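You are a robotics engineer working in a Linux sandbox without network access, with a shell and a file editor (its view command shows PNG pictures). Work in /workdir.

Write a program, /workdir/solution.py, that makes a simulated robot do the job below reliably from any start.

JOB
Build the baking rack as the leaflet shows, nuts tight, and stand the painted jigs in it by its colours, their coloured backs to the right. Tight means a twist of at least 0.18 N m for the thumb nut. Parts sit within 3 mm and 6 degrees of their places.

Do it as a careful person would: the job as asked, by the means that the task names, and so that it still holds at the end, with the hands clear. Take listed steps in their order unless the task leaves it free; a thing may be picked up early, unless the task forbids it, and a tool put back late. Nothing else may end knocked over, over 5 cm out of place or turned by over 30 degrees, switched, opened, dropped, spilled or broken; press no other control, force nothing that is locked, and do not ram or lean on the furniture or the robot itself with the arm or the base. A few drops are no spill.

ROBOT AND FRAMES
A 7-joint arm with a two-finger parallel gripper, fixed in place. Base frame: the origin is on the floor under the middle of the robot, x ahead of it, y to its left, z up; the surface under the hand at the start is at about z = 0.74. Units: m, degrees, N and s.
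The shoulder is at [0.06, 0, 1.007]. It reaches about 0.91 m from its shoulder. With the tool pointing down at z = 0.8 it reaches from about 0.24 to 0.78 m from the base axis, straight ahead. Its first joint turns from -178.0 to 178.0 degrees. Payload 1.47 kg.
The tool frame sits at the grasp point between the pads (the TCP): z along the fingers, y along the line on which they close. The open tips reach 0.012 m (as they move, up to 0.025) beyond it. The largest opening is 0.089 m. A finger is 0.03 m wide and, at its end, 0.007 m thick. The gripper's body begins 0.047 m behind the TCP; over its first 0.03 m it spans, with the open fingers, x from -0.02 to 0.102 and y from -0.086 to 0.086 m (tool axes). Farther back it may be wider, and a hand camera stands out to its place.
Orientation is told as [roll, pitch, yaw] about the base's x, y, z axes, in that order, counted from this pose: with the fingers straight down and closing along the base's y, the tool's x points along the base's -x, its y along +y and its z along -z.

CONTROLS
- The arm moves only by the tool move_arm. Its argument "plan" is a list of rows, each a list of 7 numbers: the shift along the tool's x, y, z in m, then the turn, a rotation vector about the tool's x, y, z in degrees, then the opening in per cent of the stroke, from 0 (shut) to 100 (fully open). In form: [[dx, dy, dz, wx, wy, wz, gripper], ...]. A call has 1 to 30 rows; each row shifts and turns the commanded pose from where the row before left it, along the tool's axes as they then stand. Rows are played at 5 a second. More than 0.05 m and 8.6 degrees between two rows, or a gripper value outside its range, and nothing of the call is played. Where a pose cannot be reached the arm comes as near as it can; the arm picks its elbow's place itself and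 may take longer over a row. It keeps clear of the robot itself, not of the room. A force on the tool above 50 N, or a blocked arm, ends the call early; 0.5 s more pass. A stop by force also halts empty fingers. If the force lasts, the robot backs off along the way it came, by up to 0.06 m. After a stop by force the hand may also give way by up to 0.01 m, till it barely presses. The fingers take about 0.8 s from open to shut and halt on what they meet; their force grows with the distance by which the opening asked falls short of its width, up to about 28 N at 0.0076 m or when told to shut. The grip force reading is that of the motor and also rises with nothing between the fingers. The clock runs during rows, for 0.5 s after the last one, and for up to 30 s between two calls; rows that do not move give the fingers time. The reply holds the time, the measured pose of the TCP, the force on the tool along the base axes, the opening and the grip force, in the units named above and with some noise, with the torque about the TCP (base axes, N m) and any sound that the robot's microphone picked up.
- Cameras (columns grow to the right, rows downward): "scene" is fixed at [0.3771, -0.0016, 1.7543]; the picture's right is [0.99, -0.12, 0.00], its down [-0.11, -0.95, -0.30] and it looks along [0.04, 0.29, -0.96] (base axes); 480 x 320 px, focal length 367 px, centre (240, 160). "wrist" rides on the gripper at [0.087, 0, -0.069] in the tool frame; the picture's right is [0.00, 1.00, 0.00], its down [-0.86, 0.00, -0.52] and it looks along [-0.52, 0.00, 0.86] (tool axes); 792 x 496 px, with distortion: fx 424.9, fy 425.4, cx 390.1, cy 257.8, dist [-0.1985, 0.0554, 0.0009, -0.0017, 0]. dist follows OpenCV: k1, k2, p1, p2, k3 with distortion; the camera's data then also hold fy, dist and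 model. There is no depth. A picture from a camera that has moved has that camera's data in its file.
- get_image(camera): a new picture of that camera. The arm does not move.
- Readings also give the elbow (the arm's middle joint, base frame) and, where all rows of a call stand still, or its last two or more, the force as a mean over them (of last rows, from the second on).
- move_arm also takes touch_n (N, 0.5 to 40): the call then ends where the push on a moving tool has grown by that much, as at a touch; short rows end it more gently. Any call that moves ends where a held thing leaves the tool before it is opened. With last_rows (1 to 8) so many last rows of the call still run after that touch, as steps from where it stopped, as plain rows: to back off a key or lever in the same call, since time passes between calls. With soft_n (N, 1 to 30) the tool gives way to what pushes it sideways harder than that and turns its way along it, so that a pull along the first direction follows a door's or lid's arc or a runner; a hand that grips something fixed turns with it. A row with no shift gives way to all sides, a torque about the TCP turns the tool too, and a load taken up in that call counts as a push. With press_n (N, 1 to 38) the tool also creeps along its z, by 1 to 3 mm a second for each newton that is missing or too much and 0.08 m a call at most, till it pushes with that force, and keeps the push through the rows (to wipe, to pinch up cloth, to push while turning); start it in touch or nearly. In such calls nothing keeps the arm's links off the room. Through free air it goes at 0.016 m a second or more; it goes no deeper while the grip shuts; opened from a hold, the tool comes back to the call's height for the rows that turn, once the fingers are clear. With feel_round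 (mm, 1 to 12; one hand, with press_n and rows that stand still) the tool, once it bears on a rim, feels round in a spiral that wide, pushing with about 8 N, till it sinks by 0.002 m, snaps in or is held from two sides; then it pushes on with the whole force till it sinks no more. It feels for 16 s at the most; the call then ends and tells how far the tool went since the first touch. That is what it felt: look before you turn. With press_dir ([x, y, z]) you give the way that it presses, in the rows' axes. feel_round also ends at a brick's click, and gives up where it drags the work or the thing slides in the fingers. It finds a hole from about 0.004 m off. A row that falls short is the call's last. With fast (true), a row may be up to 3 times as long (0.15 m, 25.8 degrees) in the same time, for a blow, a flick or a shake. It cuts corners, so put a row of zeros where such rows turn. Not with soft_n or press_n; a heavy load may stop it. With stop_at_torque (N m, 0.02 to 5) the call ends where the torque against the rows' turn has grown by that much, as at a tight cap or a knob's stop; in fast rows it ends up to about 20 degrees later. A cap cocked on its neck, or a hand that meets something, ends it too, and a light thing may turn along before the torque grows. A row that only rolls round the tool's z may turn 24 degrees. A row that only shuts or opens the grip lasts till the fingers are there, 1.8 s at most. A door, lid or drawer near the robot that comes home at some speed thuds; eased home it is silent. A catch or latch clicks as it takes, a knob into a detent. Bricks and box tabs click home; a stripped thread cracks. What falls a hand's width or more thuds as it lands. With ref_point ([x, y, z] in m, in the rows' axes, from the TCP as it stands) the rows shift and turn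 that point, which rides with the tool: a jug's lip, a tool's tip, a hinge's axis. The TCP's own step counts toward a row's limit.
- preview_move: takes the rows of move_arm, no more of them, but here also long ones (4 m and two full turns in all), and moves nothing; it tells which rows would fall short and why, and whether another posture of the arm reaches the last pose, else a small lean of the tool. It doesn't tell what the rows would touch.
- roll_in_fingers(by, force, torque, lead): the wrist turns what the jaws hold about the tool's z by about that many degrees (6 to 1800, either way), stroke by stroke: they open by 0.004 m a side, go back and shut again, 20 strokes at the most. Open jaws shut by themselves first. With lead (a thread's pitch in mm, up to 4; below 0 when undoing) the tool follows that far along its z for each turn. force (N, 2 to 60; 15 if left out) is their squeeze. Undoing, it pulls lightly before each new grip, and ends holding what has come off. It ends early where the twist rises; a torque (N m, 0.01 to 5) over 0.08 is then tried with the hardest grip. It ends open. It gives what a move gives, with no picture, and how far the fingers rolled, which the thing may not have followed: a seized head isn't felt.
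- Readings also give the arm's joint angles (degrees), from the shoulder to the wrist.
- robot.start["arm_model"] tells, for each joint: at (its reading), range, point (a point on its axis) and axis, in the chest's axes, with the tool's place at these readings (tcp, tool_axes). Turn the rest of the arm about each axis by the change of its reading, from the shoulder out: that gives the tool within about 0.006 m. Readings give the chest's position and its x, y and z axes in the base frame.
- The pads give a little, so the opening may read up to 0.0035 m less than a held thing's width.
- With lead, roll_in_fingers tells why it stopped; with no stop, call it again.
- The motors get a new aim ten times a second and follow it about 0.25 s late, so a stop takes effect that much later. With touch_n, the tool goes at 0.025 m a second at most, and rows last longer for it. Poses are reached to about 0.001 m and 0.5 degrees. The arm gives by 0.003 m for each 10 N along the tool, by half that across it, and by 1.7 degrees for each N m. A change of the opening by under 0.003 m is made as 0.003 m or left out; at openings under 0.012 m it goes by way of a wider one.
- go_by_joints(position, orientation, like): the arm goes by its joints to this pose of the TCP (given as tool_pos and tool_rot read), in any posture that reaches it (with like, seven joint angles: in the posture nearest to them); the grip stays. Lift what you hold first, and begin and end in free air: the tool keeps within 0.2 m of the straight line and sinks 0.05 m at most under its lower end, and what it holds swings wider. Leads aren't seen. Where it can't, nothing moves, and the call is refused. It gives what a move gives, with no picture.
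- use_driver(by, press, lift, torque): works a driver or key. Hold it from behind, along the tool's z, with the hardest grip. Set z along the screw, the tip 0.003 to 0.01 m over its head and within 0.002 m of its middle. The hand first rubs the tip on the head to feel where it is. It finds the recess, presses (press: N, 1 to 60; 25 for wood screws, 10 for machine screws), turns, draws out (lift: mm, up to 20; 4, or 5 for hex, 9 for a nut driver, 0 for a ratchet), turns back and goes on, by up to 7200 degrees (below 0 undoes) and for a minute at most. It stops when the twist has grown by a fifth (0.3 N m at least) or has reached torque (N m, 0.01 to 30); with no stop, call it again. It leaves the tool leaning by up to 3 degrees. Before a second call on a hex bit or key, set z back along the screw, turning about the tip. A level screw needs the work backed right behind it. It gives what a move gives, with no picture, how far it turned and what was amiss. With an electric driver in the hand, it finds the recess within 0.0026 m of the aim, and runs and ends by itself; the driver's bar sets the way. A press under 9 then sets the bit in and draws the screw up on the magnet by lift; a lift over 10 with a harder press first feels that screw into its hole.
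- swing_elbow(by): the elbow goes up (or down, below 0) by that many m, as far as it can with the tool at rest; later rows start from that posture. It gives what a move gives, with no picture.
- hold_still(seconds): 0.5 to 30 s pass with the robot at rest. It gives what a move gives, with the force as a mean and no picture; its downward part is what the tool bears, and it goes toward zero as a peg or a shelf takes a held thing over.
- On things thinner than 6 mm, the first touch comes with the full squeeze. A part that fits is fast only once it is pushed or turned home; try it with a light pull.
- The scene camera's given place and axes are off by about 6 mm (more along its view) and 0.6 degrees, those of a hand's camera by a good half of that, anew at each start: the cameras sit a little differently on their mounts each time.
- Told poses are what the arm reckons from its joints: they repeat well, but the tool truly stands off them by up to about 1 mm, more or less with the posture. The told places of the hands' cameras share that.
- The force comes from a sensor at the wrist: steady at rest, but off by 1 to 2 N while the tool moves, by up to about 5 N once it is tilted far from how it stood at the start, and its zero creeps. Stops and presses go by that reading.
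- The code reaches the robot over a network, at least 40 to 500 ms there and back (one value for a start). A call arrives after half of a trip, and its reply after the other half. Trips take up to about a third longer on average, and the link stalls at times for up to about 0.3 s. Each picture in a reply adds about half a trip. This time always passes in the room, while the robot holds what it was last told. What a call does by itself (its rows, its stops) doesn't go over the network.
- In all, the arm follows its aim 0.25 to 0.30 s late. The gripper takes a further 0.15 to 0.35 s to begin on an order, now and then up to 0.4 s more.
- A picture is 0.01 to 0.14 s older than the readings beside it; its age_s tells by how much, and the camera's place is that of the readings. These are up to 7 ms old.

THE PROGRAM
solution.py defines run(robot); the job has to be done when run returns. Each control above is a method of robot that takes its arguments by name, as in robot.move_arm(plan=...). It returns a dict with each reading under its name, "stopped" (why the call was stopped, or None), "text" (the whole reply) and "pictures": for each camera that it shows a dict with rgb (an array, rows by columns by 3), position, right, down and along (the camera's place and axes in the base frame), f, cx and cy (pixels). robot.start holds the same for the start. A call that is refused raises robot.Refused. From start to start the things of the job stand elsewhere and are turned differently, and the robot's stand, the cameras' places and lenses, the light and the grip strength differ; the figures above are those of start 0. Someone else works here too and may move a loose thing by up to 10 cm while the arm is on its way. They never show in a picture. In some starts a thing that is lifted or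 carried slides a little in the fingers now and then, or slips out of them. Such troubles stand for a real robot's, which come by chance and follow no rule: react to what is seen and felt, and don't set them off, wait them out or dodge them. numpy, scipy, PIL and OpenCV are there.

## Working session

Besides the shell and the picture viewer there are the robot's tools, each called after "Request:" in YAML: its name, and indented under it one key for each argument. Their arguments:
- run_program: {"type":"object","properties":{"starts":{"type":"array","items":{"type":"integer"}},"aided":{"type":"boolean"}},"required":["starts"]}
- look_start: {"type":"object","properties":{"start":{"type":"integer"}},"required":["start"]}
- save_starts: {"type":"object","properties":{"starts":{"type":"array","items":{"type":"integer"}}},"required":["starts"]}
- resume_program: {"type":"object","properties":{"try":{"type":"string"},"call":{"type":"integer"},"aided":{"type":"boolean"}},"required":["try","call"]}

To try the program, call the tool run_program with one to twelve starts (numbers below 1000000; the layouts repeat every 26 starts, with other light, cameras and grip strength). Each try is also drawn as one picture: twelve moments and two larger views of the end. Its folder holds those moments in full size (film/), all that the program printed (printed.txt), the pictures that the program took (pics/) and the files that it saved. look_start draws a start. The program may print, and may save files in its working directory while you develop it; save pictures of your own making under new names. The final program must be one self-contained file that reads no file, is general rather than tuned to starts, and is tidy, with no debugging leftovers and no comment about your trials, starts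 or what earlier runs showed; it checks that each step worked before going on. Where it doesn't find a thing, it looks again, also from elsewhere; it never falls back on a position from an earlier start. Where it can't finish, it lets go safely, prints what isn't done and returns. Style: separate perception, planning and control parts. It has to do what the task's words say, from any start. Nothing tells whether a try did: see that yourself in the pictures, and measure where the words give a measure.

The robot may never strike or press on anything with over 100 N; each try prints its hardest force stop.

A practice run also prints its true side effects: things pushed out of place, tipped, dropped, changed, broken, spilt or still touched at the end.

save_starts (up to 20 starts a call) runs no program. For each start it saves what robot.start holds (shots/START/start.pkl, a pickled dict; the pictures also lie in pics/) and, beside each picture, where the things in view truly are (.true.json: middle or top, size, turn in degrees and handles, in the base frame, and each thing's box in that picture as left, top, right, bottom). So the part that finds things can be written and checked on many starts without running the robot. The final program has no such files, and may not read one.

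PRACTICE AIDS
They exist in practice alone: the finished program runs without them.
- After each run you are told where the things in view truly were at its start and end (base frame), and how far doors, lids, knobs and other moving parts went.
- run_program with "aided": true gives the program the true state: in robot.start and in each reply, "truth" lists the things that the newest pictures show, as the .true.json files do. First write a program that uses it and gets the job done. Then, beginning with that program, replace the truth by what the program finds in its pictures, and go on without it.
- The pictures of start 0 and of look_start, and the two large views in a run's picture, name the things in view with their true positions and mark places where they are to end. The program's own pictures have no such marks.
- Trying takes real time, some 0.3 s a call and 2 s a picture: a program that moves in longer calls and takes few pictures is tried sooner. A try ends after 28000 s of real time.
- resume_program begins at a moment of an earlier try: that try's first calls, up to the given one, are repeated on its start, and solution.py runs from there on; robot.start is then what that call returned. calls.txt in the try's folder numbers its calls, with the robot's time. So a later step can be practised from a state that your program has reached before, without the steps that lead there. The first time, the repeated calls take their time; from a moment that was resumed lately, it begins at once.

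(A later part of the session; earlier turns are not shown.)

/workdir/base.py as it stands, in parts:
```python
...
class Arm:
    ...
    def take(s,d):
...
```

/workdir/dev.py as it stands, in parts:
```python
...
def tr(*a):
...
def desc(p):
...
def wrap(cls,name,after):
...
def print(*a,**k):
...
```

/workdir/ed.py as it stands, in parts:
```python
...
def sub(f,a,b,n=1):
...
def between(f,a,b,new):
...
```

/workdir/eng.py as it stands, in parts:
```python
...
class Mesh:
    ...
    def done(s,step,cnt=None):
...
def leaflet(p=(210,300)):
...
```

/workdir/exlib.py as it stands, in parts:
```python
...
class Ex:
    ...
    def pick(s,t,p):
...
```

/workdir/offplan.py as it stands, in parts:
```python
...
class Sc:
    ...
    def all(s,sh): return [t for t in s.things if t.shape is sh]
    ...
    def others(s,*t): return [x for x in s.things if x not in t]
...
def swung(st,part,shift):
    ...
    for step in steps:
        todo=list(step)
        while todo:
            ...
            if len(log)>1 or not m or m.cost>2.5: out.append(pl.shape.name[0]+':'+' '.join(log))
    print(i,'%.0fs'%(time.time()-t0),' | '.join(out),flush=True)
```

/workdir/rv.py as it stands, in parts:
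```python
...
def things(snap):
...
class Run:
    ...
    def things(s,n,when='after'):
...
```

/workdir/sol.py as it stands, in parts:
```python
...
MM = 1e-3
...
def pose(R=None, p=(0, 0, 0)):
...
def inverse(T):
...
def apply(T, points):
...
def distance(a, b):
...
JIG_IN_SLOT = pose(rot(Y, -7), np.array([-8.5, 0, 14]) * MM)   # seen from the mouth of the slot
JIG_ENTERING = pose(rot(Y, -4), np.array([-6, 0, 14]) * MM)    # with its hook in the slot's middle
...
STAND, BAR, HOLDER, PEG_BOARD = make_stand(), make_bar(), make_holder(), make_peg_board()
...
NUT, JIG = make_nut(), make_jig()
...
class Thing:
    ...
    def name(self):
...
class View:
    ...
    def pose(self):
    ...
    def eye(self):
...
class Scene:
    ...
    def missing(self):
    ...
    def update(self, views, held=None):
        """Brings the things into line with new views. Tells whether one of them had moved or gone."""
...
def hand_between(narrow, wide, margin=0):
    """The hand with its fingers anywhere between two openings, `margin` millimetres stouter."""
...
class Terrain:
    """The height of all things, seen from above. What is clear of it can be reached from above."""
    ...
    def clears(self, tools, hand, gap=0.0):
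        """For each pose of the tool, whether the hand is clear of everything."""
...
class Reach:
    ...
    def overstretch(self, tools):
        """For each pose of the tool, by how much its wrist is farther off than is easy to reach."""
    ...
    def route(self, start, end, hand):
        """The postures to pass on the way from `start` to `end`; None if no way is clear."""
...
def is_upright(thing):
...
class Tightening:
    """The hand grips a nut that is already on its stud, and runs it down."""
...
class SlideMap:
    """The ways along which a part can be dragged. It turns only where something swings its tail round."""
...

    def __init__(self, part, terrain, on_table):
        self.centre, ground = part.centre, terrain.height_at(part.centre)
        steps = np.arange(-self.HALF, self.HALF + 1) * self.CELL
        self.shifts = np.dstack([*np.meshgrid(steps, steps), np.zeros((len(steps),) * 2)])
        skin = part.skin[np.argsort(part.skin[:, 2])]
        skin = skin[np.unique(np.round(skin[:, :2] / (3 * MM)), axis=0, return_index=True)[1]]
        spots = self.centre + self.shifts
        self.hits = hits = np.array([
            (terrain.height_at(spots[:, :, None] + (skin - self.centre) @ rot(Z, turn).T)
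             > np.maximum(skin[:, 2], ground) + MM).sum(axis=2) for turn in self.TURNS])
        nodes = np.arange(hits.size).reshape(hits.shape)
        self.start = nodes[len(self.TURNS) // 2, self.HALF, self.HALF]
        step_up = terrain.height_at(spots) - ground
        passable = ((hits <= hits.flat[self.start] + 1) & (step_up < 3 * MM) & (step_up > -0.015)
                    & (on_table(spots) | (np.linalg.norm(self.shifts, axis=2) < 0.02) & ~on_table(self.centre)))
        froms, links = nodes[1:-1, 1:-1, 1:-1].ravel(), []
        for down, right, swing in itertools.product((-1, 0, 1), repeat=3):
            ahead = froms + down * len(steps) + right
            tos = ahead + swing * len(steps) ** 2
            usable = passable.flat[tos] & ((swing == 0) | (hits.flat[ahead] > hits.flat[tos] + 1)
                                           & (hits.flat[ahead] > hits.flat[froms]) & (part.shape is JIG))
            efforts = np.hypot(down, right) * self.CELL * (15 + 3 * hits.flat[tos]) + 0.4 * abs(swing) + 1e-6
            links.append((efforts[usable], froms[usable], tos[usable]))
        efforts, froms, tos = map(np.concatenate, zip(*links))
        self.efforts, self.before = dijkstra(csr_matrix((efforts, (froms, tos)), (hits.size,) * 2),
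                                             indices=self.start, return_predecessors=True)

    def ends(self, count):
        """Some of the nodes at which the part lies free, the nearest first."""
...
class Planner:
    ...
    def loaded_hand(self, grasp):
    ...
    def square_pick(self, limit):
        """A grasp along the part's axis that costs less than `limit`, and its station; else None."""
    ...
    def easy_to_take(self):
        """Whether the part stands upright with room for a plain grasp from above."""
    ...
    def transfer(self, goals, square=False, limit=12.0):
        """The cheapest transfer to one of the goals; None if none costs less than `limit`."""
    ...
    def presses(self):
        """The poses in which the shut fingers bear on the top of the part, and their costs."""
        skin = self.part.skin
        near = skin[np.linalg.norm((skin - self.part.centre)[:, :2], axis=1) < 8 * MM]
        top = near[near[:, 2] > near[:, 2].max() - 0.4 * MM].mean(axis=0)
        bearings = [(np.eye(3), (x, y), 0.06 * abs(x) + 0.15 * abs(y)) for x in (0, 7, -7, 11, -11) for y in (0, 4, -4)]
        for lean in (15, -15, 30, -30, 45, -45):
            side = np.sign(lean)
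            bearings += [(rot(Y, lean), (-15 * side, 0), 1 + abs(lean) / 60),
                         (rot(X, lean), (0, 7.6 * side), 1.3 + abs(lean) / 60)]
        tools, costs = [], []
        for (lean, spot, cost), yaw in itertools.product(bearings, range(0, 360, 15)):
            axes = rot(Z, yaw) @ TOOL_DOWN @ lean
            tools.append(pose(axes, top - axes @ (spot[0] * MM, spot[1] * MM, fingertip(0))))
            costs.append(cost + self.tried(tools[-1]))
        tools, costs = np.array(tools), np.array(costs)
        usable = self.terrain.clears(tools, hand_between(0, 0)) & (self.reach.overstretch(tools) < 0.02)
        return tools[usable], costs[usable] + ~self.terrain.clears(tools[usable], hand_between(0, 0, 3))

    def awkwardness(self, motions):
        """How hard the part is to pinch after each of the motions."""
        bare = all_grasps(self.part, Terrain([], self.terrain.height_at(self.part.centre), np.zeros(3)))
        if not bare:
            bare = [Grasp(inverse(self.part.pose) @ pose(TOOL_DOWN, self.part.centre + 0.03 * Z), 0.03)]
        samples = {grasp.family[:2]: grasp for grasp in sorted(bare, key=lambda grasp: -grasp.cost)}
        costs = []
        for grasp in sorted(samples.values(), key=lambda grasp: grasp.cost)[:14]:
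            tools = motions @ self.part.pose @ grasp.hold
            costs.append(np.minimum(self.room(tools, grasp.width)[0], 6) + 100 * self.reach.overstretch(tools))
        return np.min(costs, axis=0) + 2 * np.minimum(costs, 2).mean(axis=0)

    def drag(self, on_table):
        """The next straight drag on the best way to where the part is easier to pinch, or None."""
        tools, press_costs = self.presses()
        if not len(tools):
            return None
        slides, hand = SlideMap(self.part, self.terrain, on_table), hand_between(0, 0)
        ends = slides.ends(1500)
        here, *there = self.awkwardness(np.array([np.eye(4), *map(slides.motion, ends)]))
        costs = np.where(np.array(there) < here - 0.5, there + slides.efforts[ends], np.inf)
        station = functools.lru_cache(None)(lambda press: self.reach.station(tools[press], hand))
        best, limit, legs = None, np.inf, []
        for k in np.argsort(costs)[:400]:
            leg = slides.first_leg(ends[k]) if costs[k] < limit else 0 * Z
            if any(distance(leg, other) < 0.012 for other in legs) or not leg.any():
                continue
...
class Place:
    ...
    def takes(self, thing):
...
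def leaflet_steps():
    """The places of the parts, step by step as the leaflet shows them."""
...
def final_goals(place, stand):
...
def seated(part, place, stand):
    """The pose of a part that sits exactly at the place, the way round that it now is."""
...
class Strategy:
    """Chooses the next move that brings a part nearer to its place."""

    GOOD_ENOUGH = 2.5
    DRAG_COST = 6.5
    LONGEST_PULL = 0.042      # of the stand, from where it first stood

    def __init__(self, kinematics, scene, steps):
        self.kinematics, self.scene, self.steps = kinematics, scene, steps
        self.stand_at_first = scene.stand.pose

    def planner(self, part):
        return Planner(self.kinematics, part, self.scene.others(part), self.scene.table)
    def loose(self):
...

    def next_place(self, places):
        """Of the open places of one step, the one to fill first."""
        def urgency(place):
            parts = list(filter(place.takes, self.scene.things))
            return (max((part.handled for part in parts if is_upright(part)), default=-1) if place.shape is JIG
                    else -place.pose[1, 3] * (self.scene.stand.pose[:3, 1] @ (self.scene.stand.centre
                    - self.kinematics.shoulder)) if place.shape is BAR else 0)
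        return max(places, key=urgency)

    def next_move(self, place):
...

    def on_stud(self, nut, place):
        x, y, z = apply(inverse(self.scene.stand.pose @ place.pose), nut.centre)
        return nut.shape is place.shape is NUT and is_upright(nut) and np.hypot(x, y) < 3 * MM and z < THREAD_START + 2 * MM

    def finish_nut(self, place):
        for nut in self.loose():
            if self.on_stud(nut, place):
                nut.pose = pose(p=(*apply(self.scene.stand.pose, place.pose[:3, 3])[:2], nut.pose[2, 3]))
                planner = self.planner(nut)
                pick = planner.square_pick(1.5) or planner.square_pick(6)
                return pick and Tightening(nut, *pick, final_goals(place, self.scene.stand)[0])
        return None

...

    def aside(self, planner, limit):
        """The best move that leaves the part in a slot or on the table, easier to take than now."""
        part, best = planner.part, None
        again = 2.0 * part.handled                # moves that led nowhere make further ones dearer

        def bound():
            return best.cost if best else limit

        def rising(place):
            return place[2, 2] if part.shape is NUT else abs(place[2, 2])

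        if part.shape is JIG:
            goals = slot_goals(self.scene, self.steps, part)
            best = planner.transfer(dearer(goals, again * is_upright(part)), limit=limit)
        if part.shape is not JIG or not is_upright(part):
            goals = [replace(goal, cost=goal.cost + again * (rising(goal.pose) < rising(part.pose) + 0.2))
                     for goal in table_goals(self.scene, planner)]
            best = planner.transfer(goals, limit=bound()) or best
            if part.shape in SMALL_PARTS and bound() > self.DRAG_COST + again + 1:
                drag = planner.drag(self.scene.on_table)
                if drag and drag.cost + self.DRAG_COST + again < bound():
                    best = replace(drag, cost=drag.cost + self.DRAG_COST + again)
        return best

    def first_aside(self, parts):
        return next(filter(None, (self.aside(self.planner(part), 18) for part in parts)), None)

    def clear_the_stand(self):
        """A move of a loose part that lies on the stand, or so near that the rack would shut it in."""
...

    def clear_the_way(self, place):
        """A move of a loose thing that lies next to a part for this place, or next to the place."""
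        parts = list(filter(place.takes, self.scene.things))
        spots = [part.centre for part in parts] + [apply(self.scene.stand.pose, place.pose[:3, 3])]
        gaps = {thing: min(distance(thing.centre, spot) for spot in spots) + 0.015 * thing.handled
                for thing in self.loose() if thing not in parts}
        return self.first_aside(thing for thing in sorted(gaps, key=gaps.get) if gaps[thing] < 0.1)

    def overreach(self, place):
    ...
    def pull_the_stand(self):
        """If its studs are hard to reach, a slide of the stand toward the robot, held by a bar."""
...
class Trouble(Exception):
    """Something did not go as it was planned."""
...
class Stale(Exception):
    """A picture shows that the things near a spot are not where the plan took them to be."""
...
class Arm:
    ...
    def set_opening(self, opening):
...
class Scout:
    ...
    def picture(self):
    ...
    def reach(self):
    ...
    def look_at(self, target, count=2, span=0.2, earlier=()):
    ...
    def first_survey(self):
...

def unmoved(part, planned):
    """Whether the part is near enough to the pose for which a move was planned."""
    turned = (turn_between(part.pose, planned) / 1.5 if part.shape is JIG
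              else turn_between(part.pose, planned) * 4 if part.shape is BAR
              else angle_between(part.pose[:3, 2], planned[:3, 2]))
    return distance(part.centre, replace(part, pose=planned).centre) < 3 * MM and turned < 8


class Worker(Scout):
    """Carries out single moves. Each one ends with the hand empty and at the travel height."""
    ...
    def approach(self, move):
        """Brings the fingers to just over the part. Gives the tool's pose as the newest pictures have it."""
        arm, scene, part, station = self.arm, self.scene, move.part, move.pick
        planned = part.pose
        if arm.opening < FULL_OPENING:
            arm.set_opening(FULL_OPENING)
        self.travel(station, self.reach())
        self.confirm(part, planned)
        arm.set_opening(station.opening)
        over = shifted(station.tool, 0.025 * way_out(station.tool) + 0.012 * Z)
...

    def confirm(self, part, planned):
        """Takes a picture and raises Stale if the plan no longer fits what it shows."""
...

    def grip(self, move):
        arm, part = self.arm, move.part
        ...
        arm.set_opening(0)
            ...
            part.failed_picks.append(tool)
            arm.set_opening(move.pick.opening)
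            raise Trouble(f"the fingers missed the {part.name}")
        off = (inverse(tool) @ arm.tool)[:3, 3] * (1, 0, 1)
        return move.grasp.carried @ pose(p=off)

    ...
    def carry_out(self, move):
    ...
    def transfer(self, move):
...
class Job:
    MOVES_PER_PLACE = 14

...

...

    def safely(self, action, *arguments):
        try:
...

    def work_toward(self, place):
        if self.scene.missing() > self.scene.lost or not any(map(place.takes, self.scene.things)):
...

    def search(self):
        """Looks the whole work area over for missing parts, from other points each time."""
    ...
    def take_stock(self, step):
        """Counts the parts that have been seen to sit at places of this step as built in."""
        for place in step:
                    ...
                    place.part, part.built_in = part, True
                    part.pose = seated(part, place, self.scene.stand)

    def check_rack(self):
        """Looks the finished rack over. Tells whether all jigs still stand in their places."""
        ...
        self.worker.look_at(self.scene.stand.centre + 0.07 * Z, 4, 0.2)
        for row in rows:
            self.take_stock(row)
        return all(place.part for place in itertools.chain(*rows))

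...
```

```bash
cd /workdir; cat dev.py oracle.py tpose.py; free -m
```

```text
import os,pickle,time,traceback,sys,json
cv2.setNumThreads(1)
_J=open('joints.txt','w',buffering=1);_T=open('trace.txt','w',buffering=1);_LOG=[];_W=[None];_c0=time.process_time()
def tr(*a):
    w=_W[0];print('%4.0f %3.0f'%(w.arm.reading['t'] if w else 0,time.process_time()-_c0),*a,file=_T)
def mmv(v): return (np.asarray(v)*1e3).round(1).tolist()
def tilt(T): return round(np.degrees(np.arccos(-T[2,2]*.9999)))
def desc(p):
    if p is None: return 'None'
    n=f'{p.part.name}@{mmv(apply(inverse(_W[0].scene.stand.pose),p.part.centre))} up{p.part.pose[2,2]:.2f} q{p.part.quality:.2f} '
    if isinstance(p,Slide): return n+f"{'pull' if p.grasp else 'drag'}{distance(p.end[:3,3],p.pick.tool[:3,3])*1e3:.0f}/{p.cost:.1f}"
    if isinstance(p,Tightening): return n+'tighten'
    return n+f"{'F' if p.goal.final else p.goal.base.shape.name[0].upper() if p.goal.base else 'T'}{tilt(p.pick.tool)}>{tilt(p.place.tool)}/{p.cost:.1f} {p.grasp.family[:2]} pad{PAD_POINTS[p.grasp.family[2]].tolist()} open{(p.pick.opening-p.grasp.width)*1e3:.0f}"
def wrap(cls,name,after):
    f=getattr(cls,name)
    def g(self,*a,**k):
        try: r=f(self,*a,**k)
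        except (Trouble,Stale) as e:
            if not getattr(e,'seen',0): e.seen=1;tr('  !!',name,type(e).__name__,e)
            raise
        after(self,r,*a,**k);return r
    setattr(cls,name,g)
def snap(w): return [(t.name,t.pose.copy(),t.built_in,t is w.held,t.quality,id(t)) for t in w.scene.things]
def _pic(w,v):
    v.n=len(_LOG);_LOG.append(dict(t=w.arm.reading['t'],told=v.told,tool=v.tool,width=w.arm.width,corr=w.camera.correction,before=snap(w),hold=w.hold if w.held else None,truth=_TR[0],caller=sys._getframe(2).f_code.co_name,table=w.scene.table,posture=w.arm.posture))
wrap(Scout,'picture',_pic)
_up=Scene.update
def _update(sc,views,held=None):
    old={t:t.centre.copy() for t in sc.things};r=_up(sc,views,held);w=_W[0]
    msg=[f'-{t.name}' for t in old if t not in sc.things]+[f'+{t.name}{mmv(apply(inverse(sc.stand.pose),t.centre))}q{t.quality:.2f}' for t in sc.things if t not in old]+[f'~{t.name}{mmv(t.centre-old[t])}q{t.quality:.2f}' for t in sc.things if t in old and distance(t.centre,old[t])>1.2e-3]
    tr('    see',[v.n for v in views][::max(1,len(views)-1)],'stand q%.2f'%sc.stand.quality,*msg)
    for v in views: _LOG[v.n]['after']=snap(w)
    if len(views)>1: pickle.dump(_LOG,open('log.pkl','wb'))
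    return r
Scene.update=_update
_fh=find_hold
def find_hold(view,shape,hold):
    h,q=_fh(view,shape,hold);A,B=inverse(hold),inverse(h);c=JIG_HEAD if shape is JIG else np.zeros(3)
    tr('    hold',view.n,mmv(apply(B,c)-apply(A,c)),np.degrees(rotvec(B[:3,:3]@A[:3,:3].T)).round(1).tolist(),'q%.2f'%q)
    return (hold,q) if os.path.exists('/workdir/NOHOLD') else (h,q)
wrap(Strategy,'next_move',lambda s,r,pl:tr('PLAN',pl.name,'::',desc(r)))
wrap(Worker,'lower',lambda s,r,*a,**k:r and tr('    lower short',round(r*1e3,1),s.arm.force.round(1).tolist(),sys._getframe(2).f_code.co_name))
wrap(Worker,'grip',lambda s,r,m:tr('  grip w%.1f f%.0f'%(s.arm.width*1e3,s.arm.reading['grasp_force'])))
wrap(Worker,'seat',lambda s,r,g,t,wd:tr('  seat',r,mmv(s.arm.tool[:3,3]-t[:3,3]),s.arm.force.round(1).tolist()))
wrap(Worker,'transfer',lambda s,r,m:m.goal.final and tr('  result',mmv(apply(inverse(s.scene.stand.pose),m.part.centre)),'q%.2f'%m.part.quality,'misfit %.2f'%min(misfit(m.part,p,s.scene.stand) for st in leaflet_steps() for p in st if p.shape is m.part.shape)))
for n in('approach','travel','recover','drag','pull','deliver'): wrap(Worker,n,lambda *a,**k:0)
_call=Arm.call
def _c(a,control,**k):
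    z=a.tool[2,3];q0=a.posture
    if a.reading['t']>_CAP[0]: raise TimeoutError
    try: _call(a,control,**k)
    except Trouble as e:
        if control=='go_by_joints': print('NO',q0.round().tolist(),np.round(k['like']).tolist(),str(e)[25:60],file=_J)
        raise
    if control=='go_by_joints': print('OK',q0.round().tolist(),np.round(k['like']).tolist(),a.posture.round().tolist(),file=_J)
    if control=='roll_in_fingers': tr('    roll',a.reading.get('fingers rolled'),'dz%.1f'%((a.tool[2,3]-z)*1e3),a.stopped)
    elif 'feel_round' in k: tr('    feel dz%.1f'%((a.tool[2,3]-z)*1e3),a.stopped)
    elif a.stopped and 'touch_n' not in k: tr('    stop',control,a.stopped)
Arm.call=_c
wrap(Job,'search',lambda s,r:tr('SEARCH lost',s.scene.lost))
wrap(Scout,'first_survey',lambda s,r:tr('SURVEY',mmv(s.camera.correction[:3,3]),np.degrees(rotvec(s.camera.correction[:3,:3])).round(2),'table %.1f'%(s.scene.table*1e3),'missing',s.scene.missing(),[(t.name,round(float(t.quality),2)) for t in s.scene.things if t.shape not in SMALL_PARTS]))
_TR=[None];_CAP=[3600];_print=print
def print(*a,**k):
    if 'file' in k: return _print(*a,**k)
    tr('PRINT',*a)
def run(robot):
    _gi=robot.get_image
    def gi(**k):
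        r=_gi(**k);_TR[0]=r.get('truth');return r
    robot.get_image=gi
    job=Job(robot);_W[0]=job.worker
    try:
        try: job.do()
        except Trouble as e: print('Giving up',e)
        job.leave()
    except TimeoutError: _print('TIME')
    except Exception: tr(traceback.format_exc());_print(traceback.format_exc()[-300:])
    pickle.dump(_LOG,open('log.pkl','wb'));tr('END');_print('cpu %.0f pics %d undone %d'%(time.process_time()-_c0,len(_LOG),sum(not p.part for st in job.steps for p in st)))

from scipy.optimize import linear_sum_assignment
_SH={'stand':STAND,'bar':BAR,'holder':HOLDER,'board':PEG_BOARD,'board2':OTHER_BOARD,'leaflet':LEAFLET,'short':SHORT_SPACER,'long':LONG_SPACER,'nut':NUT}
def mid(t): return apply(t.pose,(0,0,{BAR:.014,STAND:.039}.get(t.shape,0)))
def tname(t): return {BAR:'slotted bar',STAND:'baking stand',NUT:'thumb nut'}.get(t.shape,t.name.replace('jig','bait fish jig'))
def truth_of(part):
    sc=_W[0].scene;a=[t for t in sc.things if t.name==part.name];b=[t for t in _TR[0] if t['name']==tname(part)]
    if not b: return None
    i,j=linear_sum_assignment([[np.sqrt(distance(mid(t),u['centre'])) for u in b] for t in a])
    return next((b[y] for x,y in zip(i,j) if a[x] is part),None)
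_fs=Scout.first_survey
def _ofs(w):
    _fs(w);sc=w.scene;A=pickle.load(open('/workdir/fit2.pkl','rb'))
    tb=[np.array(t['centre']) for t in _TR[0] if t['name'] in('slotted bar','baking stand')]
    i=min(A,key=lambda i:sum(min(distance(T[:2,3],c[:2]) for c in tb) for k,T,s in A[i] if k in('bar','stand')))
    th=[Thing(_SH.get(k,JIG),T.copy(),'' if k in _SH else k) for k,T,s in A[i] if not(k=='nut' and s<.45)]
    L=[t for t in th if t.shape is LEAFLET][0];th.append(Thing(LEAFLET,L.pose@pose(p=(.62,0,0))))
    sc.things=th;sc.stand=sc.all(STAND)[0];sc.table=float(np.mean([t.pose[2,3] for t in th if t.shape in(STAND,BAR,HOLDER)]))
    for t in th:
        if t.shape in SMALL_PARTS and t.shape is not JIG: sc.settle(t)
    sc.lost=sc.missing();tr('ORACLE layout',i,'table %.1f'%(sc.table*1e3),[(t.name,round(distance(mid(t),u['centre'])*1e3,1)) for t in th if (u:=truth_of(t)) and distance(mid(t),u['centre'])>1.5e-3])
    _ON[0]=1
Scout.first_survey=_ofs;_ON=[0]
_fp=Scene.follow_part
def _ofp(sc,part,views):
    if not _ON[0]: return _fp(sc,part,views)
    u=truth_of(part);part.quality=1
    if u is None and (part.handled==0 or part.tight) or u and distance(mid(part),u['centre'])<1.6e-3 and(part.shape is not JIG or abs((heading(part.pose[:3,0])-u['yaw']+180)%360-180)<3 and abs(angle_between(part.pose[:3,2],Z)-u['tilt'])<4):
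        part.views=part.views or views[:2];return False
    if u is None: return _fp(sc,part,views)
    old=part.pose;start=shifted(old,u['centre']-mid(part));B=Blocks(sc.others(part));V=nearest_views(views,np.array(u['centre']),B,4);part.pose=start
    if part.shape is JIG:
        O=jig_options(u,old)
        if O: part.pose=max(O,key=lambda T:(fit(V,JIG,T,trust(.0005,3),(5,3),B)[1].quality if V else 0)+.1*(turn_between(T,old)<15))
        if O and V and not is_upright(part): part.pose=tpose(u,fit(V,JIG,part.pose,trust(.0005,2),(5,3),B)[0],trust(.01,3))[0]
    elif V:
        fits=[fit(V,part.shape,start,blocks=B)]+([search_pose(V,part.shape,part.centre,B)] if len(V)>1 else [])
        fits=[f for f in fits if distance(f[0][:3,3],u['centre'])<2e-3 and abs(abs(f[0][2,2])-abs(np.cos(np.radians(u['tilt']))))<.2]
        if fits: part.pose=max(fits,key=lambda f:f[1].quality)[0]
    sc.settle(part);part.pose=shifted(part.pose,u['centre']-mid(part)) if distance(mid(part),u['centre'])>1.9e-3 else part.pose
    part.views=V;return distance(old[:3,3],part.pose[:3,3])>3e-3
Scene.follow_part=_ofp
_fl=Scene.follow_large
def _ofl(sc,t,views):
    u=truth_of(t) if _ON[0] else None
    if not _ON[0]: return _fl(sc,t,views)
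    if u is None or distance(mid(t),u['centre'])<1.3e-3 and not(t is sc.stand and t.handled):
        t.views=t.views or views[:1];return False
    if distance(mid(t),u['centre'])>4e-3 and u['tilt']<3:
        y=heading(t.pose[:3,0]);y+=(u['yaw']-y+90)%180-90;sc.move_large(t,flat_pose(*u['centre'][:2],t.pose[2,3]+u['centre'][2]-mid(t)[2],y));_fl(sc,t,views);return True
    return _fl(sc,t,views)
Scene.follow_large=_ofl
_lm=Scene.look_for_more
def _olm(sc,views):
    if not _ON[0] or sc.missing()>sc.lost or len(sc.all(NUT))<4: _lm(sc,views)
Scene.look_for_more=_olm
_fh2=find_hold
def find_hold(view,shape,hold):
    h,q=_fh2(view,shape,hold);w=_W[0];w.held.pose=view.tool@inverse(hold);u=truth_of(w.held)
    if u is None: return (h if q>.55 else hold),q
    if shape is JIG:
        T,c=held_pose(u,view.tool,hold);A,B=view.tool@inverse(hold),view.tool@inverse(h);ax=view.tool[:3,:3].T
        tr('      true',mmv(ax@(apply(T,JIG_HOOK)-apply(A,JIG_HOOK))),round(turn_between(T,A)),'seen',mmv(ax@(apply(T,JIG_HOOK)-apply(B,JIG_HOOK))),round(turn_between(T,B)),'c%.0f'%c)
        return (hold if turn_between(T,A)<5 and distance(T[:3,3],A[:3,3])<2.5e-3 else inverse(T)@view.tool),q
    e0=u['centre']-mid(w.held);e1=u['centre']-mid(replace(w.held,pose=view.tool@inverse(h)))
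    tr('      true',mmv(e0),mmv(e1),u['tilt'],round(angle_between(w.held.pose[:3,2],Z)))
    if np.linalg.norm(e0)<2e-3: return hold,q
    if np.linalg.norm(e1)<2e-3: return h,q
    return inverse(shifted(w.held.pose,e0))@view.tool,q
_rec=Worker.recover
def _orec(w):
    if w.held and w.arm.width<6e-3 and truth_of(w.held): w.held=None
    _rec(w)
Worker.recover=_orec

from scipy.optimize import least_squares
def tpose(u,start,pri):
    "pose of a jig that agrees with truth entry u, near start (pri = weight matrix); gives pose, cost"
    W=np.linalg.cholesky(pri).T
    def f(x):
        T=stepped(start,x);fl=np.hypot(*T[:2,0])
        return np.concatenate([(T[:3,3]-u['centre'])/4e-4,[fl*((heading(T[:3,0])-u['yaw']+180)%360-180)/.5,(angle_between(T[:3,2],Z)-u['tilt'])/.5],W@x])
    r=least_squares(f,np.r_[u['centre']-start[:3,3],1e-3,1e-3,1e-3],x_scale=[1e-3]*3+[.02]*3,max_nfev=25);return stepped(start,r.x),2*r.cost
def jig_options(u,old):
    "poses of a loose jig that agree with the truth"
    Y0=flat_pose(*u['centre'],u['yaw']);S=[shifted(old,u['centre']-old[:3,3])] if old is not None else []
    if u['tilt']<35: S+=[Y0@pose(rot(Y,-max(u['tilt'],1)))]+([Y0@pose(rot(a,u['tilt'])) for a in(X,-X,Y)] if abs(u['tilt']-7)>2 else [])
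    else: S+=[Y0@pose(rot(X,s*u['tilt'])@rot(Z,-s*r)) for s in(1,-1) for r in ((1.5,) if u['centre'][2]<.7465 else (1.5,35,-35))]
    out=[tpose(u,T,trust(.01,4)) for T in S];return [T for T,c in out if c<25]
def held_pose(u,tool,hold):
    opts=[hold]+([on_facet(hold,facet_of(hold)),on_facet(hold,-facet_of(hold))] if by_the_edges(hold) else [])
    opts=opts[1:] or opts;pri=trust((.004,.001,.005),(2,12,2),tool[:3,:3])
    R=[tpose(u,tool@inverse(h)@np.eye(4),pri) for h in opts];return min(((T,c+3*k) for k,(T,c) in enumerate(R)),key=lambda r:r[1])
               total        used        free      shared  buff/cache   available
Mem:            3984         761        2433          13        1028        3223
Swap:              0           0           0
```

```bash
cd /workdir; cat src/60_arm.py; cat lab2.py; sed -E 's/ F1>3\/0\.[0-9]//g; s/\| j:[HS][0-9]+>[0-9]+\/[0-9.]+ //g' off3.log | cut -c1-700
```

```text
# ======================================================================================
# Control: the arm
# ======================================================================================

class Trouble(Exception):
    """Something did not go as it was planned."""


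class NoWay(Trouble):
    """The arm cannot go where it was to go."""


class Stale(Exception):
    """A picture shows that the things near a spot are not where the plan took them to be."""

    def __init__(self, spot):
        super().__init__()
        self.spot = spot


class Arm:
    """Moves the tool to poses in the base frame and keeps the newest readings."""

    def __init__(self, robot):
        self.robot = robot
        self.kinematics = Kinematics(robot.start)
        self.opening = FULL_OPENING               # as it was last asked for
        self.note(robot.start)
        self.aim = self.tool                      # the commanded pose, from which rows go on

    def note(self, reading):
        self.reading = reading
        self.tool = told_tool_pose(reading)
        self.posture = np.array(reading["joint angles"])
        self.width = reading["width"]
        self.force = np.array(reading["contact_force"])
        self.stopped = reading.get("stopped")

    def call(self, control, **arguments):
        try:
            self.note(getattr(self.robot, control)(**arguments))
        except self.robot.Refused as refusal:
            raise NoWay(f"the robot refused a move ({refusal})") from refusal
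        self.aim = self.tool

    def play(self, rows, **options):
        grip = float(np.clip(100 * self.opening / FULL_OPENING, 0, 100))
        for first in range(0, len(rows), 30):
            self.call("move_arm", plan=[[*map(float, row), grip] for row in rows[first:first + 30]],
                      **options)
            if self.stopped:
                break

    def move(self, *targets, step=0.025, **options):
        """Goes straight from target to target, `step` at most in a row."""
        rows, here = [], self.aim
        for target in targets:
            count = int(max(distance(here[:3, 3], target[:3, 3]) / step, turn_between(here, target) / 6)) + 1
            start = here
            for k in range(count):
                there = blend(start, target, (k + 1) / count)
                change = inverse(here) @ there
                rows.append([*change[:3, 3], *np.degrees(rotvec(change[:3, :3]))])
                here = there
        self.play(rows, **options)
        if not self.stopped and not {"press_n", "soft_n"} & set(options):
            self.aim = here

    def rest(self, count=2, **options):
        self.move(*[self.aim] * count, **options)

    def set_opening(self, opening):
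        self.opening = opening
        self.rest(1)

    def swing(self, posture, tool):
        angles = Rotation.from_matrix(tool[:3, :3] @ TOOL_DOWN).as_euler("xyz", degrees=True)
        self.call("go_by_joints", position=tool[:3, 3].tolist(), orientation=angles.tolist(),
                  like=posture.tolist())
        if not self.stopped:
            self.aim = tool
"""lab2.py RUN... : training labels from job runs -> data/jRUN_n.npz"""
import os,sys;os.environ['OPENBLAS_NUM_THREADS']='1'
import numpy as np,cv2,pickle,json
cv2.setNumThreads(1)
import rv,sol as S,eng,fitrest as FR
from labels import ANY,PEGBOX
import types;TP=types.ModuleType('tp');TP.__dict__.update(S.__dict__);exec(open('tpose.py').read(),TP.__dict__)
KEY={'stand':'stand','bar':'bar','holder':'holder','peg board':'board','short spacer':'short','long spacer':'long','nut':'nut','jig':'jig'}
A=pickle.load(open('fit2.pkl','rb'));pic0=rv.START['pictures']['wrist']
def mid(t): return S.apply(t.pose,(0,0,{S.BAR:.014,S.STAND:.039}.get(t.shape,0)))
def tname(t): return {S.BAR:'slotted bar',S.STAND:'baking stand',S.NUT:'thumb nut'}.get(t.shape,t.name.replace('jig','bait fish jig'))
def one(R,n,out,ths,truth):
    v=R.view(n);P=v.pose;rgb=R.rgb(n);w=R.log[n]['width']
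    c=eng.Cam(dict(pic0,rgb=rgb,position=P[:3,3],right=P[:3,0],down=P[:3,1],along=P[:3,2]))
    F=FR.tableframe(out);g=FR.ground(c,F);lab=np.full((496,792),eng.TABLE,'u1');u,vv=g[...,0],g[...,1]
    lab[(u<-.324)|(vv<-.25)|(u>.38)|(vv>.125)&(u>-.23)|(vv>.27)]=ANY;lab[(u<-.345)|(vv<-.27)&(u<.5)]=eng.REST
    if R.layout==5: lab[:]=ANY
    dep=np.full((496,792),9,'f4');ids=np.full((496,792),255,'u1');ign=[]
    for k,T,sc in out:
        if k=='leaflet': eng.render(c,FR.M[k],T,lab,dep)
        if k=='board2':
            if sc>.15: eng.render(c,FR.M[k],T,lab,dep);eng.render(c,PEGBOX,T,lab,dep)
            else: eng.render(c,eng.Mesh().box(90,150,0,55,ANY,ANY),T,lab,dep)
        if k=='board': eng.render(c,FR.M[k],T,lab,dep)
    good=[]
    for t in ths:
        if t.shape.name not in KEY or t.shape is S.PEG_BOARD: continue
        small=t.shape in S.SMALL_PARTS
        if small and not v.project(S.apply(t.pose,t.shape.marks[::9]))[1].any(): good.append(t);continue
        first=any(S.distance(T[:3,3],t.pose[:3,3])<.0015 and s>.45 and (t.shape is not S.JIG or S.turn_between(T,t.pose)<20) for k,T,s in out)
        B=S.Blocks([o for o in ths if o is not t])
        pri=S.trust(.0006,2.5 if t.shape is S.JIG else 1 if small else .2) if not t.built_in else S.trust(.0007,4 if t.shape is S.JIG else 1.5 if small else .3)
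        us=[x for x in truth if x['name']==tname(t)];x=min(us,key=lambda x:S.distance(x['centre'],mid(t)),default=None)
        d=S.distance(x['centre'],mid(t)) if x else None;sure=False
        if t.shape is S.JIG and x and d<.012:
            if t.held: P,c_=TP.held_pose(x,v.tool,R.log[n]['hold'] if R.new else S.on_facet(R.log[n]['hold'],1 if R.log[n]['hold'][1,2]<0 else -1) if S.by_the_edges(R.log[n]['hold']) else R.log[n]['hold'])
            else: P,c_=TP.tpose(x,t.pose,S.trust(.01,3))
            if c_<12 and (t.held or first or x['tilt']<12 or t.quality>.5 and x['centre'][2]<.7465): t.pose=P;sure=True;d=0;pri=S.trust(.0004,1.2)
        T,e=S.fit([v],t.shape,t.pose,pri,(5,4,3),B)
        agree=d is not None and d<.0022 and (not(t.held or t.built_in) or abs(min(x['tilt'],180-x['tilt'])-min(a:=S.angle_between(t.pose[:3,2],S.Z),180-a))<4)
        ok=sure or first and (d is None or d<.003 or d>.02) or agree and (t.built_in or t.held and t.shape is not S.JIG or not small or abs(t.pose[2,2])>.985 and e.quality>.3) or t.built_in and (d is None or d>.02) or e.quality>.55 or t.held and t.shape is S.NUT and e.quality>.2
        if not ok:
            ign.append((t.pose[:3,3],.047 if t.shape is S.JIG else .03 if small else 1));continue
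        good.append(t);eng.render(c,FR.M[KEY[t.shape.name]],T if e.quality>.35 else t.pose,lab,dep,ids,1 if t.held else 0,FR.COL.get(t.colour,eng.BLUE))
    for x in truth:
        if not any(tname(t)==x['name'] and S.distance(mid(t),x['centre'])<.004 for t in good) and max(x['size'])<.3 and any(k in x['name'] for k in('jig','spacer','thumb','slotted','stand')): ign.append((np.array(x['centre']),max(x['size'])/2+.008))
    ray=S.unit(eng.rays(c))
    for p,r in ign: lab[np.linalg.norm(np.cross(ray,(p-c.p)@c.R),axis=2)<r]=255
    fm=v.labels[0]==21;k,lb=cv2.connectedComponents(fm.astype('u1'));fm=np.isin(lb,[j for j in set(lb[-1]) if j]);fm[:270]=0
    held=(ids==1);l2=np.zeros_like(lab);eng.render(c,eng.fingers((14.3,.8,0,14.7,0,7.8),w),v.tool,l2,dep);pads=l2==21
    fm=(fm&~(held&~pads))|(cv2.erode(pads.astype('u1'),np.ones((5,5)))>0)
    lab[fm]=21;return rgb,lab,(lab==255).mean()
def go(r,most=140):
    R=rv.Run(r);R.new=int(r.split('_')[0])>18;R.layout=int(R.d.split('start')[1])%26;out=A[R.layout or 100];N=min(len(R.log),len(R.files))
    n0=next(n for n in range(N) if 'after' not in R.log[n] or R.log[n]['t']>R.log[0]['t'] and R.log[n]['caller']!='views_of');keep=[]
    for n in range(N):
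        e=R.log[n]
        if not any(S.distance(e['tool'][:3,3],R.log[m]['tool'][:3,3])<.02 and S.turn_between(e['tool'],R.log[m]['tool'])<10 and n-m<40 for m in keep): keep.append(n)
    if len(keep)>most: keep=sorted(np.random.default_rng(0).choice(keep,most,False))
    k=0
    for n in keep:
        ths=R.things(n0,'before') if n<n0 else R.things(n)
        if sum(t.shape in S.PART_COUNTS for t in ths)<20: continue
        rgb,lab,f=one(R,n,out,ths,R.log[n]['truth'] or [])
        if f<.5: np.savez_compressed(f'data/j{r}_{n}.npz',rgb=rgb,lab=lab);k+=1
    print(r,N,len(keep),k,flush=True)
if __name__=='__main__':
    import multiprocessing as mp;mp.Pool(2).map(go,sys.argv[1:],1)
24 92s b:*pull42,6/0.0>-1 F1>1/0.1 | n:T16>30/3.8 F1>1/-0.1 | j:drag61,0/14.7 drag5,0/14.0 drag14,0/14.5 drag11,0/15.2 drag14,0/15.7 drag10,0/16.1 drag15,0/17.0 drag14,0/17.2 FAIL[[-143.0, 63.0, 6.0]] | j:drag45,0/11.3 T1>5/9.0 H35>59/4.8 | j:drag58,0/12.5 H45>44/6.5
20 69s b:*pull35,0/0.0>-2 F1>1/0.0 | j:drag67,0/10.6 H30>59/5.3 | j:drag70,0/14.0 T17>10/9.7 H50>44/5.7
```

```bash
cd /workdir; grep -n "class Thing" -A42 src/20_shapes.py; cat ed.py; sed -n 1,90p src/10_geometry.py | grep -n "^def \|^[A-Z]" 
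```

```text
292:class Thing:
293-    shape: Shape
294-    pose: np.ndarray
295-    colour: str = ""
296-    views: list = field(default_factory=list)     # the pictures that show it where it now is
297-    quality: float = 1.0                          # of its fit to them
298-    handled: int = 0                              # how often the hand has moved it
299-    failed_picks: list = field(default_factory=list)
300-    tight: bool = False
301-    built_in: bool = False
302-
303-    @property
304-    def name(self):
305-        return f"{self.colour} {self.shape.name}".strip()
306-
307-    @property
308-    def centre(self):
309-        return apply(self.pose, JIG_HEAD) if self.shape is JIG else self.pose[:3, 3]
310-
311-    @property
312-    def skin(self):
313-        return apply(self.pose, self.shape.skin)
314-
315-
import glob
def sub(f,a,b,n=1):
    f=glob.glob('/workdir/src/'+f+'*')[0] if f[:2].isdigit() else '/workdir/'+f
    s=open(f).read();assert a in s,(f,a);assert n!=1 or s.count(a)==1,('multi',f,a);open(f,'w').write(s.replace(a,b))
def between(f,a,b,new):
    "replace from the start of a up to (not including) b; b None = end"
    f=glob.glob('/workdir/src/'+f+'*')[0] if f[:2].isdigit() else '/workdir/'+f
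    s=open(f).read();assert s.count(a)==1,(f,a,s.count(a));i=s.index(a);j=len(s) if b is None else s.index(b,i+1);open(f,'w').write(s[:i]+new+s[j:])
5:MM = 1e-3
6:X, Y, Z = np.eye(3)
7:TOOL_DOWN = np.diag([-1.0, 1.0, -1.0])      # the tool's axes at roll = pitch = yaw = 0
10:def unit(v):
15:def rot(axis, degrees):
19:def rotvec(R):
23:def turn_onto(a, b):
28:def pose(R=None, p=(0, 0, 0)):
36:def flat_pose(x, y, z, yaw):
40:def level(T, z):
44:def inverse(T):
48:def apply(T, points):
52:def shifted(T, offset):
56:def twist(step):
61:def axes_from(z, x):
68:def angle_between(a, b):
72:def heading(v):
76:def direction(degrees):
80:def distance(a, b):
84:def turn_between(A, B):
88:def blend(A, B, share):
```

```bash
cd /workdir; pkill -f "offplan" ; sleep 0.5; ps aux | grep -E "offplan|for " | grep -v grep | head; cat > e1.py <<'EOF'
from ed import *
sub('20','    handled: int = 0                              # how often the hand has moved it\n','    handled: float = 0                            # how often the hand has moved it\n    doubts: int = 0                               # how often a last look has upset a plan for it\n')
between('57','    def next_place(self, places):','    def on_stud(','''    def next_move(self, places):
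        """The next move toward filling the open places of one step; None if there is none."""
        if places[0].shape is BAR:                # the far bar goes first
            places = [max(places, key=lambda place: distance(self.spot(place), self.kinematics.shoulder))]
        return (self.clear_the_stand() or self.pull_the_stand() or self.finish_nut(places) or self.advance(places)
                or self.clear_the_way(places))

    def spot(self, place):
        return apply(self.scene.stand.pose, place.pose[:3, 3])

    def parts_for(self, places):
        return [part for part in self.loose() if any(place.takes(part) for place in places)]

''')
between('57','    def finish_nut(self, place):','    def aside(','''    def finish_nut(self, places):
        for nut, place in itertools.product(self.loose(), places):
            if self.on_stud(nut, place):
                nut.pose = pose(p=(*self.spot(place)[:2], nut.pose[2, 3]))
                planner = self.planner(nut)
                if pick := planner.square_pick(1.5) or planner.square_pick(6):
                    return Tightening(nut, *pick, final_goals(place, self.scene.stand)[0])
        return None

    def advance(self, places):
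        """The best move of a part for one of the places: into it, or else to where it is easier to take."""
        stand, best = self.scene.stand, None
        parts = [part for part in self.parts_for(places)
                 if not any(self.on_stud(part, place) for place in itertools.chain(*self.steps))]
        parts.sort(key=lambda part: (len(part.failed_picks) + part.doubts // 2, -part.handled * is_upright(part),
                                     not is_upright(part), distance(part.centre, stand.centre)))
        for part in parts:
            planner = self.planner(part)
            goals = [goal for place in places if place.takes(part) for goal in final_goals(place, stand)]
            best = planner.transfer(goals, part.shape in (NUT, BAR), best.cost if best else self.TOO_DEAR) or best
            if (not best or best.cost > self.GOOD_ENOUGH) and not planner.easy_to_take():
                best = self.aside(planner, best.cost if best else self.TOO_DEAR) or best
            if best and best.cost <= self.GOOD_ENOUGH + 3 * (part.shape is JIG):
                break
        return best

''')
sub('57','    GOOD_ENOUGH = 2.5\n','    GOOD_ENOUGH, TOO_DEAR = 2.5, 20\n')
sub('57','self.aside(self.planner(part), 18)','self.aside(self.planner(part), self.TOO_DEAR)')
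between('57','    def clear_the_way(self, place):','        gaps = {','''    def clear_the_way(self, places):
        """A move of a loose thing that lies next to one of the places, or next to a part for them."""
        parts = self.parts_for(places)
        spots = [part.centre for part in parts] + [self.spot(place) for place in places]
''')
between('80','    MOVES_PER_PLACE = 14','    def safely(','''    MOVES_PER_PLACE = 8
    TIME_LIMIT = 9000         # in seconds

    def __init__(self, robot):
        self.worker = Worker(robot)
        self.scene, self.steps = self.worker.scene, leaflet_steps()
        self.strategy, self.searches = None, 0

    def do(self):
        self.worker.first_survey()
        self.strategy = Strategy(self.worker.arm.kinematics, self.scene, self.steps)
        for _ in range(3):
            for step in self.steps:
                if not self.complete(step) and step[0].shape is not JIG:
                    return
            if self.check_rack():
                return

    def complete(self, step):
        """Works on one step of the leaflet. Tells whether it is done."""
        patience = 6 + self.MOVES_PER_PLACE * len(self.take_stock(step))
        while (places := self.take_stock(step)) and patience > 0 and self.worker.arm.reading["t"] < self.TIME_LIMIT:
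            try:
                patience -= 1 if self.work_toward(places) else 5
            except Stale as stale:
                patience -= 0.5
                self.safely(self.worker.rise)
                self.safely(self.worker.look_at, stale.spot, 2, 0.22)
            except Trouble as trouble:
                patience -= 1
                print(trouble)
                self.safely(self.worker.recover)
        return not places

''')
between('80','    def work_toward(self, place):','    def search(','''    def work_toward(self, places):
        """Makes the next move and tells whether there was one. If not, it looks at the parts anew."""
        if self.scene.missing() > self.scene.lost or not self.strategy.parts_for(places):
            self.search()
        move = self.strategy.next_move(places)
        if move:
            self.worker.carry_out(move)
            return True
        print("no move was found for: " + ", ".join(place.name for place in places))
        for part in self.strategy.parts_for(places):
            self.worker.look_at(part.centre, 3, 0.17)
        return False

''')
sub('80','''        """Counts the parts that have been seen to sit at places of this step as built in."""''','''        """Counts the parts that were seen to sit at places of this step as built in; gives the open places."""''')
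sub('80','''                    part.pose = seated(part, place, self.scene.stand)
''','''                    part.pose = seated(part, place, self.scene.stand)
        return [place for place in step if not place.part]
''')
sub('80','''        for row in rows:
            self.take_stock(row)
        return all(place.part for place in itertools.chain(*rows))''','''        return not any([self.take_stock(row) for row in rows])''')
sub('70','self.confirm(part, planned)\n','self.confirm(move, planned)\n',2)
between('70','    def confirm(self, part, planned):','    def grip(','''    def confirm(self, move, planned):
        """Takes a picture and raises Stale if the plan no longer fits what it shows."""
        part, scene = move.part, self.scene
        changed = scene.update([self.picture()])
        hand = hand_between(move.grasp.width if move.grasp else 0, move.pick.opening)
        crowded = changed and not Terrain(scene.others(part), scene.table, scene.robot).clears(
            move.pick.tool[None], hand, -MM)[0]
        if (part not in scene.things or not unmoved(part, planned, 1 + part.doubts // 2)
                or (crowded and part.doubts < 4) or (part.quality < 0.15 and part.doubts < 2)):
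            part.doubts += 1
            raise Stale(planned[:3, 3])

''')
sub('70','def unmoved(part, planned):','def unmoved(part, planned, leniency):')
sub('70','.centre) < 3 * MM and turned < 8','.centre) < 3 * MM * leniency and turned < 8 * leniency')
sub('70','''            arm.set_opening(move.pick.opening)
            raise Trouble(f"the fingers missed the {part.name}")
''','''            if arm.width < 6 * MM and len(part.failed_picks) > 1:
                self.scene.things.remove(part)
            arm.set_opening(move.pick.opening)
            raise Trouble(f"the fingers missed the {part.name}")
        part.doubts, part.failed_picks = 0, part.failed_picks[-1:]
''')
# drags: only where the hand can follow
sub('55','    def __init__(self, part, terrain, on_table):','    def __init__(self, part, terrain, on_table, workable):')
sub('55','''        froms, links = nodes''','''        free = passable.any(axis=0)
        free[free] = workable(self.shifts[free])
        free[self.HALF, self.HALF] = True
        passable &= free
        froms, links = nodes''')
between('55','''        tools, costs = np.array(tools), np.array(costs)
        usable =''','    def awkwardness(','''        return np.array(tools), np.array(costs)

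    def can_press(self, tools):
        usable = self.reach.overstretch(tools) < 0.02
        usable[usable] = self.terrain.clears(tools[usable], hand_between(0, 0))
        return usable

    def workable(self, tools, shifts):
        """For each shift of the part, whether one of the presses has room there."""
        left = np.arange(len(shifts))
        for tool in tools:
            moved = np.tile(tool, (len(left), 1, 1))
            moved[:, :3, 3] += shifts[left]
            left = left[~self.can_press(moved)]
        return ~np.isin(np.arange(len(shifts)), left)

''')
between('55','        tools, press_costs = self.presses()','        ends = slides.ends(','''        (presses, press_costs), hand = self.presses(), hand_between(0, 0)
        usable = self.can_press(presses)
        if not usable.any():
            return None
        tools = presses[usable]
        press_costs = press_costs[usable] + ~self.terrain.clears(tools, hand_between(0, 0, 3))
        samples = np.vstack([tools[::len(tools) // 12 + 1], presses[::7]])
        slides = SlideMap(self.part, self.terrain, on_table, functools.partial(self.workable, samples))
''')
sub('dev.py',"wrap(Strategy,'next_move',lambda s,r,pl:tr('PLAN',pl.name,'::',desc(r)))","wrap(Strategy,'next_move',lambda s,r,pl:tr('PLAN',len(pl),pl[0].name.split(' (')[0],'::',desc(r)))")
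between('offplan.py','        todo=list(step)','    print(i,','''        todo=list(step);log=[];n=0
        while todo:
            n+=1
            if not st.parts_for(todo): out.append('none:'+todo[0].shape.name);[setattr(p,'part',1) for p in todo];break
            m=st.next_move(todo) if n<6*len(step) else None
            if not m: pickle.dump(([(t.name,t.pose,t.built_in) for t in th],0),open(f'v/fail{i}.pkl','wb'));log.append('FAIL%s'%[(apply(inverse(sc.F),t.centre)*1e3).round().tolist() for t in st.parts_for(todo)]);[setattr(p,'part',1) for p in todo];break
            if m.cost>2.5 and not(m.part.shape is JIG and m.cost<4 and m.goal.final) or isinstance(m,Slide): log.append(m.part.name[:2]+str(th.index(m.part))+':'+desc(m))
            m.part.handled+=.25 if isinstance(m,Slide) and not m.grasp else 1
            if isinstance(m,Slide):
                M=m.end@inverse(m.pick.tool)
                if not m.grasp: M=swung(st,m.part,M[:3,3])
                for t in ([sc.stand]+[t for t in th if t.built_in] if m.grasp else [m.part]): t.pose=M@t.pose
                if m.grasp: sc.stand.handled+=1;log[-1]+='>%.0f'%(st.overreach(sc.stand.pose)*1e3)
                continue
            P=st.planner(m.part)
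            for k,(a,b,h) in enumerate(((q,m.pick.posture,hand_between(.03,.03)),(m.pick.posture,m.place.posture,P.loaded_hand(m.grasp)))):
                if not P.reach.route(a,b,h): log.append('NOROUTE%d'%(k+1));pickle.dump((P.reach,a,b,h),open(f'v/route{i}_{k}.pkl','wb'))
            q=m.place.posture;m.part.pose=m.goal.pose@(inverse(JIG_ENTERING)@JIG_IN_SLOT if m.part.shape is JIG and m.goal.base else np.eye(4))
            if m.goal.final: pl=min(todo,key=lambda p:distance(st.spot(p),m.part.pose[:3,3]));todo.remove(pl);m.part.built_in=True;pl.part=m.part
        if log: out.append(' '.join(log))
''')
EOF
python e1.py; python build.py; time python offplan.py 24
```

```text
agent     7066  0.0  0.0   7696  3224 ?        S    18:14   0:00 timeout 600 python offplan.py 23
24 496s FAIL[[-5.0, -207.0, 0.0], [-10.0, -127.0, 1.0]] | nu23:T16>30/3.7 bl11:drag14,0/8.8 bl11:H30>59/5.2 FAIL[[244.0, -220.0, 8.0], [-102.0, -174.0, 8.0]] | pi14:H30>59/4.7 br12:drag59,0/15.0 br12:drag10,0/14.3 br12:drag20,0/14.5 br12:drag50,0/14.8 br12:H45>44/6.5 gr13:H1>3/3.6 gr13:H1>3/5.6 gr13:H1>3/7.6 FAIL[[-260.0, -96.0, 67.0], [-260.0, -49.0, 67.0], [-185.0, -142.0, 67.0]] | gr15:drag45,0/11.3 gr15:T1>5/8.8 gr15:H20>74/6.1 pi9:drag71,0/14.7 pi9:drag10,0/14.0 pi9:H45>44/6.5
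real	8m19.081s
user	5m1.484s
sys	0m1.010s
```

```bash
cd /workdir; ps -eo pid,ppid,pgid,etime,cmd | grep -vE "grep|ps -eo" | tail -8
```

```text
 7113     2     0       02:56 [kworker/1:2-cgroup_pidlist_destroy]
 7114  6769  7114       02:18 timeout 600 python offplan.py 5
 7136     2     0       00:11 [kworker/0:0-virtio_vsock]
 7192  4681  4678       00:09 sleep 120
 7252   445   445       00:00 bash /dev/fd/3
 7253  7252  7253       00:00 bash /dev/fd/3
 7257  7253  7253       00:00 tail -8
```

```bash
cd /workdir; ps -o pid,ppid,pgid,etime,cmd -p 6769,4681; kill 6769; pkill -f "offplan.py"; sed -E 's/ F1>3\/0\.[0-9]//g; s/\| j:[HS][0-9]+>[0-9]+\/[0-9.]+ //g' off3.log | cut -c1-700 | tail -n +3; tail -2 train3.log
```

```text
  PID  PPID  PGID     ELAPSED CMD
 6769     1  6762       13:43 bash /dev/fd/3
 4681     1  4678    03:06:21 sh -c while true; do echo $(date +%H:%M) $(free -m | sed -n 2p | awk "{print \$3,\$7}") $(ps -eo rss,cmd | grep robot_link | grep -v grep | awk "{printf \"%d \",\$1/1024}"); sleep 120; done
19 100s l:*drag36,0/9.2 *H15>74/7.9 F29>60/3.2 | l:F44>45/4.2 | b:*pull40,9/0.0>-1 F1>1/0.0 | none:nut | j:T3>4/8.1 H42>44/6.3 | j:drag25,0/9.3 S14>74/5.8 | j:drag56,0/14.7 drag27,0/12.7 T1>5/10.9 H50>44/5.9 | j:drag42,0/12.1 T14>10/9.4 H35>59/4.9
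Terminated                 timeout 600 python offplan.py $i
23 166s l:T23>15/9.1 *drag22,0/13.2 *drag22,0/12.4 *drag20,0/13.1 *T14>20/13.0 *drag20,0/9.9 *T1>5/9.5 F15>15/0.0 | l:F30>60/4.3 | b:*pull17,0/0.0>-1 F1>1/0.1 | n:T8>45/4.9 F1>1/-0.0 | n:T16>29/5.7 T16>30/3.6 F1>1/-0.0 | j:T18>10/8.9 H35>59/5.1 | j:drag30,0/8.7 H30>59/4.7 | j:H30>59/4.5
0 202s pi9:drag22,0/12.1 pi9:T1>5/9.9 | none:nut | pi9:S35>59/6.4 bl11:H60>29/6.7 | pi14:H46>44/7.5 br8:drag14,0/9.2 br8:H31>59/6.1 br12:drag85,0/10.8 br12:H27>59/5.4
11534 0.6 0.7739 2.09
12152 0.67 0.7991 2.05
```

```bash
cd /workdir; python - <<'EOF'
from ed import *
sub('57','''        if places[0].shape is BAR:                # the far bar goes first
            places = [max(''','''        if places[0].shape is BAR:                # the near bar goes first: it is the stand's handle
            places = [min(''')
EOF
python build.py; time python offplan.py 24
```

```text
24 158s ba4:pull42,6/0.0>-1 | nu23:T16>30/3.8 | pi14:H30>59/4.7 bl11:H60>29/6.1 | gr15:drag45,0/11.3 gr15:T1>5/9.0 gr15:H35>59/4.8 br12:drag58,0/12.5 br12:H45>44/6.5 pi9:drag61,0/14.7 pi9:drag5,0/14.0 pi9:drag14,0/14.5 pi9:drag11,0/15.2 pi9:drag14,0/15.7 pi9:drag10,0/16.1 pi9:drag15,0/17.0 pi9:drag14,0/17.2 pi9:drag21,0/18.1 pi9:H15>74/6.8
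real	2m40.066s
user	2m20.661s
sys	0m1.011s
```

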